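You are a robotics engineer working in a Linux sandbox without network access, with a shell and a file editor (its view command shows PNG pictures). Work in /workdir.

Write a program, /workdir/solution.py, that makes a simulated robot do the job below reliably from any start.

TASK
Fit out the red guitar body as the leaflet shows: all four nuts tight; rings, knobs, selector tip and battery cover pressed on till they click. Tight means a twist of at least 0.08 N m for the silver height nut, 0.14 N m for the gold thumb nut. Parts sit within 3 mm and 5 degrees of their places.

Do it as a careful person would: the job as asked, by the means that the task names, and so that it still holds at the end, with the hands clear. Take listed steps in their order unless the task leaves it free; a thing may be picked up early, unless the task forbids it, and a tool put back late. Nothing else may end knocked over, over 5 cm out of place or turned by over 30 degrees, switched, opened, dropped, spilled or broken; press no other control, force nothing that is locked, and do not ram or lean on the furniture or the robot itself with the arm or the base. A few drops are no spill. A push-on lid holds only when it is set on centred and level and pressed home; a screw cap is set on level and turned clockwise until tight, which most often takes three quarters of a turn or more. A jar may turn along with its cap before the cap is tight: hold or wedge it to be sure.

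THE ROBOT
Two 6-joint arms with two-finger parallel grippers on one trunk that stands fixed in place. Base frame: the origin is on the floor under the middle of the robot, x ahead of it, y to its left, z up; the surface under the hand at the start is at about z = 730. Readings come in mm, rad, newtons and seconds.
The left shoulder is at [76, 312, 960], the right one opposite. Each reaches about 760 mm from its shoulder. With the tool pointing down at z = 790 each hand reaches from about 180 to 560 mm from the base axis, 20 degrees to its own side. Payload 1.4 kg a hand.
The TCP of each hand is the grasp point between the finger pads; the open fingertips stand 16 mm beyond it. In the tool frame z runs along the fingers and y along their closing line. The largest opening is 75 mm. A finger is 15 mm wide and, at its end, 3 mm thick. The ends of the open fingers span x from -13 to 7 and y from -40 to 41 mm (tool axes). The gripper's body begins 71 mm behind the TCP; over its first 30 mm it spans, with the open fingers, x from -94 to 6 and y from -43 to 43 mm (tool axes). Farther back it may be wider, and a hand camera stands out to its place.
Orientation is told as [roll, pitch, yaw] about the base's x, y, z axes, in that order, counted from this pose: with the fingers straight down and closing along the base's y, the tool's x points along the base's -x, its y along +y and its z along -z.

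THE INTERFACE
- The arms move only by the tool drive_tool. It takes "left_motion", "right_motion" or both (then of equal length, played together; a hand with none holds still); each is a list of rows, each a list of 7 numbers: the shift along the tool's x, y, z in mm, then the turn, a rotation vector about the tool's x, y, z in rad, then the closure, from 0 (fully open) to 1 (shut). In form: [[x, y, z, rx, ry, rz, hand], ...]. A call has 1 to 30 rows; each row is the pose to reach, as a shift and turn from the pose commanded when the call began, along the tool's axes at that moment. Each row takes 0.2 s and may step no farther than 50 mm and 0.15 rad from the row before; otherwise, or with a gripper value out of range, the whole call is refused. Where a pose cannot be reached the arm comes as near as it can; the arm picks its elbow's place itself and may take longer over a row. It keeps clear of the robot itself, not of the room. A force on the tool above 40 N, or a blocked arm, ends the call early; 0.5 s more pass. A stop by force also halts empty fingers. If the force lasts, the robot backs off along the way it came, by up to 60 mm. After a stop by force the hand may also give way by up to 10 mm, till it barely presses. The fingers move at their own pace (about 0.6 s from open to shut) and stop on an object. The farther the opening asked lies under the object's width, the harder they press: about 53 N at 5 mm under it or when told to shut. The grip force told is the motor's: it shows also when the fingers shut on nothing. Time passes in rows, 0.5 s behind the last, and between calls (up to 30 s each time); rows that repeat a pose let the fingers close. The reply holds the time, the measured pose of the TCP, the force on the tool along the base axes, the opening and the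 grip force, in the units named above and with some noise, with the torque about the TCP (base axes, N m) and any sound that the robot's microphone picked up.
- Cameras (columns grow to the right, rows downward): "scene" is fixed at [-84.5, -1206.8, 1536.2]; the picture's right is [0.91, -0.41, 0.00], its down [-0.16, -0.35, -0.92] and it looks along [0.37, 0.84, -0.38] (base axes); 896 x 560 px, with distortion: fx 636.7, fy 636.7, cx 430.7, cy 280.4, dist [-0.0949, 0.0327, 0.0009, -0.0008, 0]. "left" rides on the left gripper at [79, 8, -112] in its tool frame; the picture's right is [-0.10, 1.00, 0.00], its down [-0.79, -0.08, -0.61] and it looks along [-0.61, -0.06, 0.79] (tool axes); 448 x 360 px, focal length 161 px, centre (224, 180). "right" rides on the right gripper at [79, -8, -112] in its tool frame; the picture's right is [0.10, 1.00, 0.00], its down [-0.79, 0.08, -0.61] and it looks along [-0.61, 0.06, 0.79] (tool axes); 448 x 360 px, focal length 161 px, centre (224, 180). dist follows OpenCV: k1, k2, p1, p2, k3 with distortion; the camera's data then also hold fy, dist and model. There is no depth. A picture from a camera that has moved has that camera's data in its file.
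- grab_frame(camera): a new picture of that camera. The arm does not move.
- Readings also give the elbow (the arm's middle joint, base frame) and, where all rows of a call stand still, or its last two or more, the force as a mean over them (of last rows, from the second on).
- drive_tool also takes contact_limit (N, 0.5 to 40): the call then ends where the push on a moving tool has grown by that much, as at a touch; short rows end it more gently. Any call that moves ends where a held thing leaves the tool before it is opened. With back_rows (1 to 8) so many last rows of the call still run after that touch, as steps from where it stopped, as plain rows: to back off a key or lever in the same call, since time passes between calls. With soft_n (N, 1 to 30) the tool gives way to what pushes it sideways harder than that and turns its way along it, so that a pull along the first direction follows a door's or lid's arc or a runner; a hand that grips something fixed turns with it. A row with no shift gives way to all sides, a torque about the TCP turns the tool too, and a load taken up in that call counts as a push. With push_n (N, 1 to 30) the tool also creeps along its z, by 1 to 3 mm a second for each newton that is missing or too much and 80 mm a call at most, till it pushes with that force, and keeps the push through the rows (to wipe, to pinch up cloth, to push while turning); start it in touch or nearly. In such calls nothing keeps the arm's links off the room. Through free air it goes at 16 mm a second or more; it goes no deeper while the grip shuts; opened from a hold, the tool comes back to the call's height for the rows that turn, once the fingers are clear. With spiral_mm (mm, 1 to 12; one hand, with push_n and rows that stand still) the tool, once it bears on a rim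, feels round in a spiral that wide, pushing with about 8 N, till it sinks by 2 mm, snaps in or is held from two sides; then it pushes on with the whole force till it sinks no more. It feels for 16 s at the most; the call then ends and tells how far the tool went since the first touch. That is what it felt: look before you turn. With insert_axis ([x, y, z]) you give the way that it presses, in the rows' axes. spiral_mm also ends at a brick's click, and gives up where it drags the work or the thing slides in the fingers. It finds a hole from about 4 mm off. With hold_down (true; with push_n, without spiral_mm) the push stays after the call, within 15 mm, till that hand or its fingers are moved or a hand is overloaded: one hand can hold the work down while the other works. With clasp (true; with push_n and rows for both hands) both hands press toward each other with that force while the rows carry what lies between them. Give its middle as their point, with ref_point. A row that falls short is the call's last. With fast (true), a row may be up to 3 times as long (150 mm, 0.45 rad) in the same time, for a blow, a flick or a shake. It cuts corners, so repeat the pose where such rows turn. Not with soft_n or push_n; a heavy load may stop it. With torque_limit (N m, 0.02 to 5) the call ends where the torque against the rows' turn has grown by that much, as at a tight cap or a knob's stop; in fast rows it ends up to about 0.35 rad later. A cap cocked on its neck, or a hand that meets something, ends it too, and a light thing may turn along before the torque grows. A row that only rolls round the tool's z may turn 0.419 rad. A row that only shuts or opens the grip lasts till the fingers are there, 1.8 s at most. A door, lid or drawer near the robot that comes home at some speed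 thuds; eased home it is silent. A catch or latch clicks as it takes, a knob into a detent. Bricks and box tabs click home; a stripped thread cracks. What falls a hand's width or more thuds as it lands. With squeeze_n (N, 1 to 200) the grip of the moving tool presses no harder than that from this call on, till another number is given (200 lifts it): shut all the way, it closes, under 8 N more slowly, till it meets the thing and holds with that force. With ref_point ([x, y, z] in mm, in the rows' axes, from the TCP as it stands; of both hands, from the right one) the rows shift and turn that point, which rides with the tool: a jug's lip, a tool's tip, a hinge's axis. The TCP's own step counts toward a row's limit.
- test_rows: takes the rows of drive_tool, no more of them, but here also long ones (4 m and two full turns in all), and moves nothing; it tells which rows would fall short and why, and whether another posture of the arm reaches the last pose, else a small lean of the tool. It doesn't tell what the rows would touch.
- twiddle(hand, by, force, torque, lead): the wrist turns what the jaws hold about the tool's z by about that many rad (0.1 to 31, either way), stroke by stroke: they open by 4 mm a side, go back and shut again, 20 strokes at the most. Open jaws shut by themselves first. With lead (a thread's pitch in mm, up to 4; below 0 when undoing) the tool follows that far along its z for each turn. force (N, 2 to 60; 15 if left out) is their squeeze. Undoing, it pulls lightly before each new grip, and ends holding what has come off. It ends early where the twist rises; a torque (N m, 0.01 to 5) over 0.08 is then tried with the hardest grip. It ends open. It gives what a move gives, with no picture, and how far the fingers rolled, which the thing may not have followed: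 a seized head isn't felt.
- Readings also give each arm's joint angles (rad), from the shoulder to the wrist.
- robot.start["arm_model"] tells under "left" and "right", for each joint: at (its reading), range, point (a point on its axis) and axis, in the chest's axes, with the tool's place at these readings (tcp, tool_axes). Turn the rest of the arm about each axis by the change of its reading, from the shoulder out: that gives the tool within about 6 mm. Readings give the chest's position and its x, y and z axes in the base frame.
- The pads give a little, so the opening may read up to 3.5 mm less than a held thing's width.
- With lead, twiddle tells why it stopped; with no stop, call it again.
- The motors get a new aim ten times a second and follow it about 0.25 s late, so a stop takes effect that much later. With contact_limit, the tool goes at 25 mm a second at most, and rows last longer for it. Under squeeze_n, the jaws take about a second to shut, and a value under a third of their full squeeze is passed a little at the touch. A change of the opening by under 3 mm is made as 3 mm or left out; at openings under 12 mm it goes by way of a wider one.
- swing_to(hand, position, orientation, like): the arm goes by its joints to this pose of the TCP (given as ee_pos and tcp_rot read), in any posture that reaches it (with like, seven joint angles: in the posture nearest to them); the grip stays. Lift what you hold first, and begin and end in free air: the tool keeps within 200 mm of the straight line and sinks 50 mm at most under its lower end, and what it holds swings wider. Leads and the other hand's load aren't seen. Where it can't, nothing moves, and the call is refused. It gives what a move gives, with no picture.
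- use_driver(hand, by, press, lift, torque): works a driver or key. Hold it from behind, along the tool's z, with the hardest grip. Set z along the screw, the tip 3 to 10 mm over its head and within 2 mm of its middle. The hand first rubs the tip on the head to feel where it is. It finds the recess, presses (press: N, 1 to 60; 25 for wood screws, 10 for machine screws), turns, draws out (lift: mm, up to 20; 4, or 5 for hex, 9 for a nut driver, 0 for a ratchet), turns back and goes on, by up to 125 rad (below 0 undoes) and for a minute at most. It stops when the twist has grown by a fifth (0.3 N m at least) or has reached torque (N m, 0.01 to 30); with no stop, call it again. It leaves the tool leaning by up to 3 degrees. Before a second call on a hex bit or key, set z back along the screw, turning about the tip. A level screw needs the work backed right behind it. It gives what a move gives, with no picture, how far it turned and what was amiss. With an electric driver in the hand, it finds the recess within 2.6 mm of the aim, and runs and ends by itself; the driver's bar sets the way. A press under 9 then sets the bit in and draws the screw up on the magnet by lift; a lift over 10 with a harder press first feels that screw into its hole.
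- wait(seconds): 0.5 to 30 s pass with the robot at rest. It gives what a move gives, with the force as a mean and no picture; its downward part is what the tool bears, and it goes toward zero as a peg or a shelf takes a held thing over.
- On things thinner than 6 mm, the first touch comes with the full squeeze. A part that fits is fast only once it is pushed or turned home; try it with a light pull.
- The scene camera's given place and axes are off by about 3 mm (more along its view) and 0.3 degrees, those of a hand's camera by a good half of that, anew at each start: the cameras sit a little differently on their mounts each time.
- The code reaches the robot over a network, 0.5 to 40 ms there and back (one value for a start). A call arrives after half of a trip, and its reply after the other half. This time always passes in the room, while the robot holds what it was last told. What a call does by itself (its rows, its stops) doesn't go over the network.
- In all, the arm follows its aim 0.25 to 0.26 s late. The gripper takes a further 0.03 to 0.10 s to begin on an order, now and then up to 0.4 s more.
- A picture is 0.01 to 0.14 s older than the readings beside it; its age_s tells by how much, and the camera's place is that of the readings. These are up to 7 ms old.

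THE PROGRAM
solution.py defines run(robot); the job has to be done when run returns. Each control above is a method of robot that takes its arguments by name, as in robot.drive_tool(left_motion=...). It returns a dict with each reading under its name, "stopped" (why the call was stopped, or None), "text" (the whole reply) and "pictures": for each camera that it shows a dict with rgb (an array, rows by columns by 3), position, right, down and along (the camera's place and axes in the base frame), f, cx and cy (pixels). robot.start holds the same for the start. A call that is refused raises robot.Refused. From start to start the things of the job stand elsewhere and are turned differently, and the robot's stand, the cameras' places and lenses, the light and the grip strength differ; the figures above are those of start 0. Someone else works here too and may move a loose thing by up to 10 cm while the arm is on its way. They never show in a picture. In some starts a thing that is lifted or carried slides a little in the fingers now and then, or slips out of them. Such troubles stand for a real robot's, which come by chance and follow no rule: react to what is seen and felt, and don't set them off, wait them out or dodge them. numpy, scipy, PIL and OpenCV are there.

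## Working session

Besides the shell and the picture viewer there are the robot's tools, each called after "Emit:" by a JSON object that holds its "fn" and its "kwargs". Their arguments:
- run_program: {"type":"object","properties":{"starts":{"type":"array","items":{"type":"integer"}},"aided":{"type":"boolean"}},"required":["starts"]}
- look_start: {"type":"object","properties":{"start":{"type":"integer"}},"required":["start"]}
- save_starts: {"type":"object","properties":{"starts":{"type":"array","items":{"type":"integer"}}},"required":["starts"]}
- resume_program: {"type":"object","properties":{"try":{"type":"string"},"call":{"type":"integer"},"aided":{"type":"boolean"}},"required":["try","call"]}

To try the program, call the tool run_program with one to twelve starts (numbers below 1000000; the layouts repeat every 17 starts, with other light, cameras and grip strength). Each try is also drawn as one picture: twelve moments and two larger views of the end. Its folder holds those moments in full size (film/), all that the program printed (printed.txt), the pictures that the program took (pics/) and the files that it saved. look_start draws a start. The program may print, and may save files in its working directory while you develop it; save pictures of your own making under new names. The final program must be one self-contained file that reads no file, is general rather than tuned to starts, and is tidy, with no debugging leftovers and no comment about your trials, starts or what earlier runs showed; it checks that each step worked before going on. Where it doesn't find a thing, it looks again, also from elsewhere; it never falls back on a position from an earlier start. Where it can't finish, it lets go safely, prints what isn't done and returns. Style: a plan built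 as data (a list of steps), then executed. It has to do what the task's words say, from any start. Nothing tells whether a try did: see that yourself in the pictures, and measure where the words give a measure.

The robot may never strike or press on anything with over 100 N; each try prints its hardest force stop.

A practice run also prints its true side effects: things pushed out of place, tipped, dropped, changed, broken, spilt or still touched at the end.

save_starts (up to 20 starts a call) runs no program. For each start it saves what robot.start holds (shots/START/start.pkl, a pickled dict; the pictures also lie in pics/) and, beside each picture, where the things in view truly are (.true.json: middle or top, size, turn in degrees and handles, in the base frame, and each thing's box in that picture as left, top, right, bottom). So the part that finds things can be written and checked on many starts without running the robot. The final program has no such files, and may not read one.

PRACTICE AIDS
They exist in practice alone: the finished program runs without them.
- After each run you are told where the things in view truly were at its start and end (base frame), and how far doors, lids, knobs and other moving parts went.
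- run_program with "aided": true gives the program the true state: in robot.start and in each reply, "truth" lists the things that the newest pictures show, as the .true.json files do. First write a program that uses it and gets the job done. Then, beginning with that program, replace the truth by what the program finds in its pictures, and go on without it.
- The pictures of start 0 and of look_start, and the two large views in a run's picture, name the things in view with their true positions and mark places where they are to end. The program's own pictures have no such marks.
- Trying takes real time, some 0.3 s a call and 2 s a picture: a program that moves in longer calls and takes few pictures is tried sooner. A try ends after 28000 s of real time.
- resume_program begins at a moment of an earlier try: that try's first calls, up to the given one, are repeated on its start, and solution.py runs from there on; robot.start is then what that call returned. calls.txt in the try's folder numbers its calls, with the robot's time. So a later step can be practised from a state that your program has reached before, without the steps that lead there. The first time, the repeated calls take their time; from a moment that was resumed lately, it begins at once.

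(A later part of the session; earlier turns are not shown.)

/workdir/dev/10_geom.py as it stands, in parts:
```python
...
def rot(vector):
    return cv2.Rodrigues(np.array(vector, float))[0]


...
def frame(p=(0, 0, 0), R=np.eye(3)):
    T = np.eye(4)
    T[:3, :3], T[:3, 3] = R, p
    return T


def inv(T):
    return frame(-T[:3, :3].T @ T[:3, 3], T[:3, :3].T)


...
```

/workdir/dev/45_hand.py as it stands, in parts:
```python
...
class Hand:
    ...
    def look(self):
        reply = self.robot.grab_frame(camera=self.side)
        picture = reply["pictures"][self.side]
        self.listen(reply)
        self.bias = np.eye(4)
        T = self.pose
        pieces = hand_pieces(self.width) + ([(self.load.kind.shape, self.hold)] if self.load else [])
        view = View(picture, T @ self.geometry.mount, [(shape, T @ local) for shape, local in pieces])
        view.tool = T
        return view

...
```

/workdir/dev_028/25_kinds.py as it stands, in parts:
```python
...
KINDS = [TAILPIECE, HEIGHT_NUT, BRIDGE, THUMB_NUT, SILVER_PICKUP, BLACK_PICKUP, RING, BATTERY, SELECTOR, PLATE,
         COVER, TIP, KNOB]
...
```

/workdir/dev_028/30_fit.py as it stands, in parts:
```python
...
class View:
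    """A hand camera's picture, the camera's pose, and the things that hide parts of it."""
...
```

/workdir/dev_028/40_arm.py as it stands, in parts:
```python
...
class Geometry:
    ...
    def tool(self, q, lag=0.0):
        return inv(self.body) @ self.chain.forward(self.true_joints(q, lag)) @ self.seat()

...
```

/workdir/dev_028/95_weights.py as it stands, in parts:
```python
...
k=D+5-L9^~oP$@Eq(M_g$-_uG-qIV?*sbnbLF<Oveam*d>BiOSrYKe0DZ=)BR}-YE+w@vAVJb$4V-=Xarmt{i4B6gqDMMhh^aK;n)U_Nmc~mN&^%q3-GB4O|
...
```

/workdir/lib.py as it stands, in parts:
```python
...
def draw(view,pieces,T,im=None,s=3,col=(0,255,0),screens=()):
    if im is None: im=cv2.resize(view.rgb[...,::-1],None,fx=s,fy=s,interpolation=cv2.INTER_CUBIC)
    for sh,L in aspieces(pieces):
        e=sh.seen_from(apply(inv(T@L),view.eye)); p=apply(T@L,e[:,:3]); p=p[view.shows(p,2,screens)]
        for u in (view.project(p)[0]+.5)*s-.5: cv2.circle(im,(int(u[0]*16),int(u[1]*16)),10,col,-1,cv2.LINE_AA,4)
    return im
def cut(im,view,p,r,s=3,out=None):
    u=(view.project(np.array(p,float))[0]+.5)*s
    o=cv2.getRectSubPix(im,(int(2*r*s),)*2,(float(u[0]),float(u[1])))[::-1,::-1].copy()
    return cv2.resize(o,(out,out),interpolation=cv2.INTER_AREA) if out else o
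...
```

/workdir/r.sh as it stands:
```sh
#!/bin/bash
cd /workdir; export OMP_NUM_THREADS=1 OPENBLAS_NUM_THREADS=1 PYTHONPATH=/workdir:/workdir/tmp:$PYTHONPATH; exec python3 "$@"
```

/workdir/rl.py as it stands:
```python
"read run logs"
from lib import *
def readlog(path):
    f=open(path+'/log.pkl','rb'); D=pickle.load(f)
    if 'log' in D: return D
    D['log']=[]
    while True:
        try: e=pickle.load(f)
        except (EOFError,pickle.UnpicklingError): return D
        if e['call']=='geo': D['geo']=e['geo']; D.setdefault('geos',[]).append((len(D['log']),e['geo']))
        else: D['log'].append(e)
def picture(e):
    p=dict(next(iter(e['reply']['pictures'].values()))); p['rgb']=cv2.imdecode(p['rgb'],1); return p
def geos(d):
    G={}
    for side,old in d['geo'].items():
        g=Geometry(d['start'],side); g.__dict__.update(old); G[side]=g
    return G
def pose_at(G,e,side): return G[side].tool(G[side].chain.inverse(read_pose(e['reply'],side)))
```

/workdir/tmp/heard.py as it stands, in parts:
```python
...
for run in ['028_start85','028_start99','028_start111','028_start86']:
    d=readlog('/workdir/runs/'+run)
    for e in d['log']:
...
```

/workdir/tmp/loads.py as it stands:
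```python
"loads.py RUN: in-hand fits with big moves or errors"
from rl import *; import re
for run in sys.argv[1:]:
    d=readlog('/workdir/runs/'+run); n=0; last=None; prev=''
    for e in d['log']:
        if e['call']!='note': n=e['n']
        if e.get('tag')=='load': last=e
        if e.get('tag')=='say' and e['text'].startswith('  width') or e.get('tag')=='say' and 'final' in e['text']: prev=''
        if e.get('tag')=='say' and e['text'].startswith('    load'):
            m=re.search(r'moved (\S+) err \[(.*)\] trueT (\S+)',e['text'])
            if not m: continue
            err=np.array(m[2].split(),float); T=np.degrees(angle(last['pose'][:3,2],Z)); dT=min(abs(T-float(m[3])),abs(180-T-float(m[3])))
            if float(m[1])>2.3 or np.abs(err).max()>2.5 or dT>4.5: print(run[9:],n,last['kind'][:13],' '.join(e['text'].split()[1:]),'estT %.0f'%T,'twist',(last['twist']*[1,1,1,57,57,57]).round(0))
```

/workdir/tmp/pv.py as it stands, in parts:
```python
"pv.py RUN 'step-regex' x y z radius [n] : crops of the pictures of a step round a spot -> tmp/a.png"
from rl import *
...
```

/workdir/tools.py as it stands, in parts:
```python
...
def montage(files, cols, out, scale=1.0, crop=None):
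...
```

```bash
cd /workdir && ./r.sh tmp/loads.py 028_start{85,86,87,88,90,91,95,97,99,101,109,111} | awk '{k=$1" "$3" "$4; if(k!=p) print; else if ($0 ~ /moved ([3-9]|[1-9][0-9])/) print; p=k}' | sed 's/  */ /g; s/\[ /[/g' | cut -c1-150 | head -60
```

```text
85 741 knob 0.79 value 1.20 gain 0.37 moved 8.7 err [-0.5 1.9 -6.3] trueT 2 estT 7 twist [-3. 0. 8. 0. 8. 0.]
85 744 knob 0.83 value 1.03 gain 0.01 moved 0.3 err [-0.6 0.7 -7.9] trueT 8 estT 0 twist [0. 0. 0. -0. -0. -0.]
86 403 control plate 0.71 value 0.30 gain -0.01 moved 0.5 err [3. 1.2 0.7] trueT 1 estT 1 twist [-0. 0. -0. 0. 0. -0.]
86 669 knob 0.67 value 0.80 gain 0.16 moved 4.4 err [-2.1 1.6 -3.1] trueT 1 estT 5 twist [-1. 1. 4. 0. 5. 0.]
86 674 knob 0.70 value 0.88 gain 0.02 moved 0.5 err [-2.3 1. -4.5] trueT 6 estT 2 twist [-0. 0. 0. -0. 1. -0.]
87 302 battery 0.67 value 0.66 gain 0.02 moved 1.4 err [0. 1.4 -2.6] trueT 25 estT 23 twist [1. -0. 1. 0. 1. -0.]
87 360 selector 0.72 value 0.02 gain 0.00 moved 0.2 err [0.2 2.6 1.5] trueT 0 estT 0 twist [0. 0. -0. -0. -0. -0.]
87 400 control plate 0.68 value -0.19 gain 0.20 moved 8.0 err [1. -2.3 2.4] trueT 12 estT 9 twist [-2. 0. -2. 0. -9. -1.]
87 554 control plate 0.70 value 1.06 gain -0.02 moved 3.4 err [-0.1 -0.1 0. ] trueT 1 estT 4 twist [1. -0. 1. 0. -4. -1.]
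87 644 control plate 0.65 value 1.14 gain 0.00 moved 3.2 err [0.5 0.1 -0.9] trueT 1 estT 4 twist [0. -0. 0. 0. -4. -1.]
87 738 control plate 0.64 value 1.09 gain 0.06 moved 3.6 err [-0.5 -0. -0.5] trueT 0 estT 4 twist [1. -0. 0. 0. -4. -1.]
87 833 control plate 0.63 value 1.02 gain 0.04 moved 3.2 err [0.7 0.3 -0.6] trueT 0 estT 4 twist [0. -0. 0. 0. -4. -1.]
87 1087 knob 0.81 value 0.75 gain 0.00 moved 0.2 err [3.6 2.8 -1.7] trueT 0 estT 1 twist [0. 0. -0. 0. 0. -0.]
87 1114 knob 0.80 value 0.79 gain 0.00 moved 0.0 err [3.2 2.2 -1.6] trueT 1 estT 1 twist [-0. 0. 0. -0. -0. 0.]
87 1119 knob 0.79 value 0.76 gain 0.01 moved 0.0 err [4. 2.7 -1.3] trueT 0 estT 1 twist [0. -0. 0. 0. 0. -0.]
87 1124 knob 0.81 value 0.78 gain 0.00 moved 0.0 err [3.4 2.9 -1.4] trueT 0 estT 1 twist [0. 0. -0. -0. 0. -0.]
87 1129 knob 0.82 value 0.77 gain 0.01 moved 0.0 err [3.2 2.2 -1.8] trueT 1 estT 1 twist [-0. -0. 0. 0. -0. 0.]
87 1134 knob 0.80 value 0.73 gain 0.01 moved 0.0 err [4. 2.4 -1.9] trueT 1 estT 1 twist [0. 0. -0. 0. 0. -0.]
87 1140 knob 0.81 value 0.76 gain 0.01 moved 0.1 err [3.8 2.8 -1.1] trueT 1 estT 1 twist [-0. -0. 0. -0. 0. 0.]
87 1151 knob 0.80 value 0.80 gain 0.01 moved 0.1 err [4.1 2. -1.2] trueT 0 estT 0 twist [-0. -0. 0. -0. -0. 0.]
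87 1156 knob 0.81 value 0.74 gain 0.00 moved 0.0 err [3.5 2.2 -2.1] trueT 1 estT 1 twist [0. 0. -0. 0. 0. -0.]
87 1184 knob 0.76 value 0.68 gain 0.02 moved 0.4 err [3.4 2.6 -1.5] trueT 2 estT 1 twist [-0. 0. 0. 0. -1. -0.]
87 1186 knob 0.79 value 0.69 gain 0.02 moved 0.2 err [2.9 1.9 -0.9] trueT 1 estT 0 twist [0. -0. -0. 0. 0. 0.]
88 704 selector tip 0.68 value 0.06 gain 0.03 moved 0.2 err [-0.2 -0. -2.9] trueT 91 estT 90 twist [-0. 0. -0. -0. -0. 0.]
90 763 battery cover 0.56 value -0.04 gain 0.00 moved 0.7 err [-1.3 -2.6 -0.3] trueT 0 estT 0 twist [0. -0. 1. -0. 0. 0.]
90 1121 knob 0.84 value 0.96 gain 0.01 moved 0.3 err [-2.7 1. 1.1] trueT 2 estT 1 twist [0. 0. -0. 0. -0. -0.]
90 1123 knob 0.80 value 0.14 gain 0.01 moved 0.3 err [-2.7 -0.2 0.8] trueT 1 estT 0 twist [0. 0. -0. 0. 0. -0.]
90 1129 knob 0.83 value 0.37 gain 0.01 moved 0.1 err [-3.1 0.2 0.7] trueT 1 estT 1 twist [-0. -0. -0. 0. -0. -0.]
90 1134 knob 0.84 value 0.40 gain -0.00 moved 0.1 err [-3.4 -0.4 1.2] trueT 1 estT 0 twist [-0. -0. -0. -0. -0. 0.]
90 1140 knob 0.83 value 0.32 gain 0.01 moved 0.0 err [-2.6 -0.2 1.5] trueT 1 estT 1 twist [0. 0. 0. -0. 0. 0.]
90 1149 knob 0.82 value 0.19 gain 0.01 moved 0.2 err [-2.6 -0.7 1.7] trueT 1 estT 1 twist [0. 0. 0. 0. 0. -0.]
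90 1156 knob 0.83 value 0.38 gain 0.00 moved 0.1 err [-3.2 0.5 1.2] trueT 1 estT 1 twist [-0. -0. -0. -0. -0. 0.]
90 1171 knob 0.82 value 0.34 gain 0.01 moved 0.1 err [-3. 0.4 1.5] trueT 1 estT 1 twist [-0. -0. -0. -0. 0. 0.]
90 1179 knob 0.83 value 0.42 gain 0.00 moved 0.1 err [-2.6 0.2 1.4] trueT 1 estT 1 twist [0. -0. -0. 0. 0. -0.]
90 1188 knob 0.84 value 0.58 gain -0.00 moved 0.0 err [-3.3 -0.2 1.3] trueT 1 estT 0 twist [-0. -0. -0. -0. -0. 0.]
91 159 black pickup 0.56 value 0.63 gain 0.01 moved 1.8 err [-2.6 0.4 -0.1] trueT 1 estT 1 twist [-0. 0. 1. -1. 0. -1.]
91 794 control plate 0.59 value -0.23 gain -0.04 moved 2.5 err [-0.3 -0. -0.3] trueT 15 estT 14 twist [0. 1. -0. 1. 1. -3.]
91 958 battery cover 0.50 value 0.10 gain 0.00 moved 0.4 err [-2.6 -1.8 -0.5] trueT 0 estT 1 twist [0. 0. 0. -0. 0. 0.]
95 104 silver pickup 0.78 value -0.12 gain 0.29 moved 19.1 err [-0.4 -0.6 -12.8] trueT 2 estT 23 twist [8. 0. 9. 0. 21. -1.]
95 388 control plate 0.52 value 0.94 gain -0.01 moved 1.4 err [-2.2 2.8 -0.2] trueT 12 estT 15 twist [-0. 0. 0. 1. -1. 1.]
95 786 knob 0.71 value 0.59 gain 0.01 moved 0.3 err [-0.5 0.6 -3.2] trueT 1 estT 1 twist [0. -0. -0. 0. 1. -0.]
97 411 control plate 0.57 value 0.99 gain 0.04 moved 3.6 err [1.6 1.3 0.7] trueT 0 estT 7 twist [2. -1. 1. 0. -3. -1.]
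97 455 control plate 0.58 value 0.31 gain 0.33 moved 20.7 err [-2.9 -1.3 4. ] trueT 6 estT 5 twist [1. -1. 2. 1. 25. 1.]
99 224 ring 0.80 value 0.85 gain -0.00 moved 0.0 err [2.7 -1.7 -0.2] trueT 0 estT 0 twist [0. -0. -0. 0. -0. 0.]
99 416 ring 0.81 value 1.14 gain 0.01 moved 0.1 err [3.5 -0.1 0.1] trueT 1 estT 1 twist [-0. 0. 0. 0. -0. -0.]
99 423 ring 0.80 value 1.08 gain 0.01 moved 0.2 err [2.6 -0.1 0.6] trueT 1 estT 1 twist [0. 0. -0. -0. -0. 0.]
99 439 ring 0.83 value 1.13 gain 0.00 moved 0.4 err [5. 3.2 4.9] trueT 1 estT 1 twist [-0. 0. -0. 0. -0. -0.]
99 476 ring 0.82 value 1.19 gain 0.00 moved 0.4 err [2.8 -0.3 -0.4] trueT 1 estT 0 twist [-0. 0. 0. 0. 0. -0.]
99 511 ring 0.84 value 1.21 gain -0.00 moved 0.6 err [3.1 -0.4 0.4] trueT 1 estT 1 twist [-0. 0. 0. 0. -0. -0.]
99 525 ring 0.82 value 1.21 gain 0.00 moved 0.3 err [3.2 -0.1 0.4] trueT 1 estT 0 twist [-0. -0. -0. 0. 0. -0.]
99 555 ring 0.80 value 1.11 gain -0.00 moved 0.3 err [3.1 -0. 0.6] trueT 1 estT 0 twist [0. 0. -0. -0. -0. 0.]
99 564 ring 0.81 value 1.05 gain -0.00 moved 0.2 err [2.9 -0.7 -0.7] trueT 2 estT 2 twist [-0. 0. 0. 0. -0. -0.]
99 582 ring 0.75 value 0.65 gain -0.00 moved 0.3 err [-1.7 2.9 -0.6] trueT 4 estT 3 twist [0. -0. 0. -0. 0. 0.]
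99 604 ring 0.76 value 0.44 gain 0.00 moved 0.5 err [-12.6 4. -0. ] trueT 1 estT 1 twist [0. 0. -0. -0. 0. 0.]
99 606 ring 0.77 value 0.71 gain 0.00 moved 0.0 err [-12.9 3.7 0.4] trueT 1 estT 0 twist [0. -0. 0. 0. 0. 0.]
99 638 ring 0.73 value 0.45 gain -0.00 moved 0.5 err [-9.1 2.8 -0.1] trueT 0 estT 1 twist [-0. -0. 0. 0. -0. -0.]
99 659 ring 0.74 value 0.28 gain -0.30 moved 3.3 err [-2.2 3.2 0.5] trueT 0 estT 1 twist [-3. 0. -0. 1. 1. -0.]
99 662 ring 0.81 value 0.81 gain 0.03 moved 0.3 err [-12.9 4.1 1.4] trueT 1 estT 1 twist [0. 0. 0. -0. -0. -0.]
99 664 ring 0.82 value 1.21 gain 0.03 moved 0.3 err [-13.5 4.8 0.8] trueT 1 estT 0 twist [0. -0. -0. 0. 0. 0.]
99 694 battery 0.73 value -0.20 gain 0.10 moved 1.3 err [-9.7 3.2 -0.4] trueT 39 estT 42 twist [0. 1. -0. 0. -0. 0.]
```

```bash
cd /workdir && ./r.sh tmp/loads.py 028_start{101,109,111} | awk '{k=$1" "$3" "$4; if(k!=p) print; else if ($0 ~ /moved ([3-9]|[1-9][0-9])/) print; p=k}' | sed 's/  */ /g; s/\[ /[/g' | cut -c1-150 | head -30; grep -h -B3 -A3 "lost the load\|left the tool\|leaves" runs/02[1-8]_*/say.txt | sed 's/  */ /g; s/\[ /[/g' | cut -c1-170 | head -50
```

```text
109 243 black pickup 0.83 value -0.09 gain 0.26 moved 17.7 err [0.8 -0.7 -11.5] trueT 1 estT 20 twist [8. -0. 8. 0. 20. -0.]
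109 425 ring 0.52 value 0.05 gain 0.28 moved 2.9 err [-3.7 -4.4 -0.2] trueT 0 estT 3 twist [0. -0. -0. -1. -3. 0.]
109 428 ring 0.55 value 0.16 gain 0.07 moved 0.4 err [-0.2 -6.3 1.1] trueT 3 estT 2 twist [0. -0. -0. -0. 0. 0.]
109 431 ring 0.54 value 0.38 gain 0.17 moved 0.4 err [-0.4 -6.1 1.6] trueT 3 estT 0 twist [-0. 0. 0. 0. -0. -0.]
109 437 ring 0.55 value 0.37 gain 0.13 moved 0.3 err [0.5 -6.1 1.4] trueT 5 estT 2 twist [0. -0. 0. -0. 0. 0.]
109 454 ring 0.53 value 0.31 gain -0.00 moved 0.3 err [-0.4 -5.3 2. ] trueT 4 estT 1 twist [-0. -0. 0. -0. -0. -0.]
109 463 ring 0.59 value 0.39 gain -0.01 moved 1.5 err [-0.1 -4.2 2. ] trueT 4 estT 2 twist [-1. 0. 0. 0. 1. -0.]
109 469 ring 0.58 value 0.44 gain 0.00 moved 0.3 err [-0.2 -4.3 1.2] trueT 3 estT 1 twist [-0. -0. 0. -0. 0. 0.]
109 475 ring 0.55 value 0.29 gain 0.15 moved 0.4 err [-0.6 -4.9 2.2] trueT 2 estT 0 twist [0. 0. -0. 0. -0. -0.]
109 491 ring 0.59 value 0.43 gain 0.00 moved 2.0 err [-0.4 -3.2 2.3] trueT 3 estT 3 twist [-1. 0. 0. -0. 2. 0.]
111 273 battery 0.70 value 0.48 gain -0.01 moved 0.4 err [-2.1 3.2 -0.5] trueT 0 estT 1 twist [-0. -0. -0. 0. 0. -1.]
111 277 battery 0.60 value 0.79 gain 0.02 moved 0.6 err [4.8 -0.3 -0.3] trueT 2 estT 2 twist [0. -0. -0. -0. -0. 1.]
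111 279 battery 0.59 value 0.83 gain -0.00 moved 0.5 err [4.8 0.8 1.3] trueT 1 estT 1 twist [-0. 0. -0. 0. -1. -0.]
111 288 battery 0.63 value 0.82 gain 0.02 moved 0.4 err [5. 0.2 0.4] trueT 0 estT 0 twist [0. 0. 0. -0. 1. 0.]
111 296 battery 0.61 value 0.81 gain 0.01 moved 0.1 err [4.8 0.2 0.6] trueT 1 estT 1 twist [-0. -0. 0. 0. -0. -0.]
111 307 battery 0.62 value 0.86 gain 0.01 moved 0.2 err [4.2 1. 1.3] trueT 1 estT 1 twist [-0. 0. -0. 0. -0. -0.]
111 313 battery 0.61 value 0.81 gain 0.01 moved 0.1 err [4.7 0.7 1.2] trueT 1 estT 1 twist [0. 0. 0. -0. -0. 0.]
111 318 battery 0.62 value 0.85 gain 0.02 moved 0.2 err [4.7 0.2 0.5] trueT 1 estT 1 twist [0. 0. 0. 0. 0. -0.]
111 386 control plate 0.62 value 0.50 gain -0.00 moved 2.4 err [0.7 0.9 -0.6] trueT 13 estT 13 twist [-0. -0. -0. 1. 3. 0.]
111 642 knob 0.74 value 0.58 gain 0.00 moved 0.2 err [3.1 0.1 0.4] trueT 2 estT 2 twist [-0. 0. 0. -0. -0. -0.]
111 644 knob 0.70 value 0.59 gain 0.00 moved 0.1 err [3.6 0.1 1.8] trueT 1 estT 0 twist [0. -0. -0. 0. 0. 0.]
111 650 knob 0.67 value 0.46 gain 0.01 moved 0.2 err [3.7 0.1 0.8] trueT 1 estT 0 twist [-0. -0. 0. -0. 0. -0.]
111 655 knob 0.70 value 0.59 gain 0.01 moved 0.1 err [4.2 -0.6 0.3] trueT 1 estT 1 twist [0. -0. -0. -0. -0. -0.]
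 turned 5.00 made 3.11 stops 0 miss [-0.1 -0.9 -1. ] w 17.9 Tz 0.05 true [-79.7 36.9 7. ] yaw -170.0 T 0
 turned 5.49 made 3.12 stops 0 miss [0.1 0.4 0. ] w 17.6 Tz 0.08 true [-79.7 36.9 6. ] yaw 9.0 T 0
 turned 5.95 made 2.88 stops 1 miss [0.3 0.8 0.1] w 17.6 Tz -0.05 stopped in row 5 (left hand): the torque grew by the amount true [-79.7 37.9 6. ] yaw -154.0 T 0
 turned 6.14 made 1.18 stops 1 miss [-0.4 -1.4 -1.3] w 0.0 Tz -0.07 stopped in row 13 (left hand): the held thing left the tool; true [-78.7 35.9 6. ] yaw -154.0 T 0
 turned 6.32 made 1.15 stops 1 miss [-0.8 -1.1 -1.7] w 0.0 Tz -0.04 stopped in row 12 (left hand): the held thing left the tool; true [-78.7 36.9 6. ] yaw -154.0 T 0
 turned 6.70 made 2.35 stops 1 miss [0.5 0.2 0.3] w 0.0 Tz -0.01 stopped in row 23 (left hand): the held thing left the tool; true [-79.7 35.9 6. ] yaw -150.0 T 0
 turned 6.70 made 0.04 stops 2 miss [0.9 -1.2 -0.8] w 18.9 Tz -0.23 stopped in row 3 (left hand): the torque grew by the amount true [-79.7 35.9 6. ] yaw -152.0 T 0
 inspect 0.60 n 48 like 0.54 off [-1.3 0.4 -0.4 0.6 -2. 0. ] true [-79.7 35.9 6. ] yaw -152.0 T 0
height nut t 746 call 343 real 428 cpu 79
--
 seen [1.05, 0.45] [0.83, 0.48] [-442. -190.4 -42. ] T0 err [-1.3 -0.3 0. ] trueT 0
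 left tilt 0 final True opening 39 miss [-0.1 0.2 -0.4]
 width 19.2 of 21.0
 TROUBLE the hand was stopped | stopped in row 6 (left hand): the held thing left the tool; the commanded pose is now the measured one
 lost the load
 seen [1.09] [0.73] [25.3 -174.5 -30. ] T0 err [-0.1 -0.4 0. ] trueT 0
 plan 2.3 take 1.2 onward 1.0 stops 0
 seen [1.07, 1.02] [0.73, 0.75] [25.4 -174.6 -30. ] T0 err [0.1 -0.5 0. ] trueT 0
--
 turned 5.94 made 3.12 stops 0 miss [0.5 -0.2 -0.2] w 18.6 Tz 0.06 true [-126.7 41.9 22. ] yaw -81.0 T 0
 turned 6.44 made 3.10 stops 0 miss [0. 2.7 4.1] w 18.6 Tz 0.26 true [-126.7 41.9 22. ] yaw -126.0 T 0
 turned 6.44 made 0.04 stops 1 miss [0. 0.3 1.2] w 18.9 Tz 0.03 stopped in row 4 (left hand): the torque grew by the amount true [-126.7 41.9 22. ] yaw -126.0 T 0
 turned 6.68 made 1.51 stops 1 miss [-0.3 -0.2 0.8] w 0.0 Tz -0.05 stopped in row 16 (left hand): the held thing left the tool; true [-126.7 39.9 22. ] yaw -126.0 T 0
 turned 6.69 made 0.05 stops 2 miss [-0. -0.8 -0.9] w 18.6 Tz -0.24 stopped in row 4 (left hand): the torque grew by the amount true [-126.7 39.9 22. ] yaw -129.0 T 0
 inspect 0.56 n 52 like 0.54 off [0.2 0.4 -1. -0.1 -1.7 0. ] true [-126.7 39.9 22. ] yaw -129.0 T 0
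thumb nut t 1871 call 861 real 1034 cpu 110
--
 seen [1.07, 1.16] [0.61, 0.71] [254.8 81.1 -19.5] T0 err [0.5 -0.8 0.5] trueT 0
 right tilt 22 final True opening 48 miss [0.2 1. 1.3]
 width 29.1 of 30.0
 TROUBLE the hand was stopped | stopped in row 6 (right hand): the held thing left the tool; the commanded pose is now the measured one
 lost the load
 seen [1.15] [0.67] [255.4 79.9 -19.5] T0 err [-1. 0. 0.5] trueT 0
 plan 6.6 take 1.0 onward 2.8 stops 0
 seen [1.04, 1.09] [0.66, 0.72] [256.3 79.6 -19.5] T0 err [-0.1 -0.3 0.5] trueT 0
--
 turned 5.97 made 1.42 stops 1 miss [-0.2 0.2 0.9] w 17.8 Tz -0.07 stopped in row 16 (left hand): the torque grew by the amount true [-80.7 36.9 6. ] yaw -69.0 T 0
 turned 6.20 made 1.40 stops 1 miss [-0.8 -1.5 -1.2] w 17.8 Tz -0.1 stopped in row 16 (left hand): the torque grew by the amount true [-80.7 36.9 6. ] yaw -69.0 T 0
 turned 6.48 made 1.79 stops 0 miss [-0.3 0.1 0.8] w 18.8 Tz 0.28 true [-80.7 36.9 6. ] yaw -69.0 T 0
 turned 6.63 made 0.91 stops 1 miss [2.1 1.6 4.9] w 0.0 Tz -0.06 stopped in row 10 (left hand): the held thing left the tool; true [-80.7 35.9 6. ] yaw -69.0 T 0
 turned 6.85 made 1.39 stops 1 miss [-0.6 0.3 0.6] w 17.8 Tz -0.1 stopped in row 16 (left hand): the torque grew by the amount true [-80.7 35.9 6. ] yaw -69.0 T 0
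 turned 7.07 made 1.41 stops 1 miss [0.3 -0.8 -1.3] w 17.8 Tz -0.11 stopped in row 16 (left hand): the torque grew by the amount true [-80.7 35.9 6. ] yaw -69.0 T 0
 turned 7.30 made 1.40 stops 1 miss [-1.2 0.5 -1.3] w 17.8 Tz -0.12 stopped in row 16 (left hand): the torque grew by the amount true [-80.7 35.9 6. ] yaw -69.0 T 0
 turned 7.46 made 1.03 stops 1 miss [-0.3 0.8 2.7] w 0.0 Tz -0.04 stopped in row 11 (left hand): the held thing left the tool; true [-80.7 35.9 6. ] yaw -69.0 T 0
 turned 7.68 made 1.39 stops 1 miss [-1.6 -0.4 -1.4] w 17.8 Tz -0.14 stopped in row 16 (left hand): the torque grew by the amount true [-80.7 35.9 6. ] yaw -69.0 T 0
 turned 7.85 made 1.07 stops 1 miss [1.7 1.1 3.9] w 0.0 Tz 0.0 stopped in row 12 (left hand): the held thing left the tool; true [-80.7 35.9 6. ] yaw -69.0 T 0
 turned 8.02 made 1.06 stops 1 miss [1.1 0.9 3.5] w 0.0 Tz -0.09 stopped in row 12 (left hand): the held thing left the tool; true [-80.7 35.9 6. ] yaw -69.0 T 0
 turned 8.24 made 1.39 stops 1 miss [-0.7 -0. -0.9] w 17.8 Tz -0.09 stopped in row 16 (left hand): the torque grew by the amount true [-80.7 35.9 6. ] yaw -69.0 T 0
 turned 8.28 made 0.27 stops 2 miss [0.5 0.5 5.2] w 4.3 Tz -0.04 stopped in row 4 (left hand): the held thing left the tool; true [-80.7 35.9 6. ] yaw -69.0 T 0
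 inspect 0.68 n 54 like 0.10 off [0.4 -0.2 -0.1 2.2 1. -0. ] true [-80.7 35.9 6. ] yaw -69.0 T 0
```

```bash
cd /workdir && cat > tmp/ld.py <<'E'
"ld.py RUN:call .. : picture with the old (red) and the new (green) hold"
from rl import *
ims=[]
for a in sys.argv[1:]:
    run,n=a.split(':'); n=int(n); d=readlog('/workdir/runs/'+run); pic=None
    for e in d['log']:
        if e['call']=='grab_frame': pic=e
        if e.get('tag')=='load' and pic['n']==n: break
    kind=next(k for k in KINDS if k.name==e['kind']); v=View(picture(pic),e['view'])
    side=pic['args']['camera']; G=geos(d)[side]; tool=e['view']@inv(G.mount); hold=inv(tool)@e['pose']
    old=frame(hold[:3,3]-e['twist'][:3],rot(-e['twist'][3:])@hold[:3,:3])
    im=cv2.resize(v.rgb[...,::-1],None,fx=5,fy=5,interpolation=cv2.INTER_CUBIC); r=max(22,kind.radius*1.5)
    ims.append(cut(im,v,e['pose'][:3,3],r,5,330))
    ims.append(cut(draw(v,kind.shape,tool@old,im.copy(),5,(0,0,255)),v,e['pose'][:3,3],r,5,330))
    ims.append(cut(draw(v,kind.shape,e['pose'],im.copy(),5),v,e['pose'][:3,3],r,5,330))
    print(a,[ (t['name'],t['centre'],t.get('tilt')) for t in pic['reply']['truth'] if e['kind'].split()[-1] in t['name'] and t['centre'][2]>770])
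montage(ims,3,'tmp/a.png')
E
./r.sh tmp/ld.py 028_start109:243 028_start95:104 028_start85:741
```

```text
028_start109:243 [('black guitar pickup', [553.0, 408.0, 787.0], 1), ('silver guitar pickup', [565.0, 23.0, 777.0], 0)]
028_start95:104 [('silver guitar pickup', [558.0, -81.0, 820.0], 2)]
028_start85:741 [('black control knob', [431.0, 58.0, 793.0], 0), ('black control knob', [428.0, 116.0, 822.0], 2)]
```

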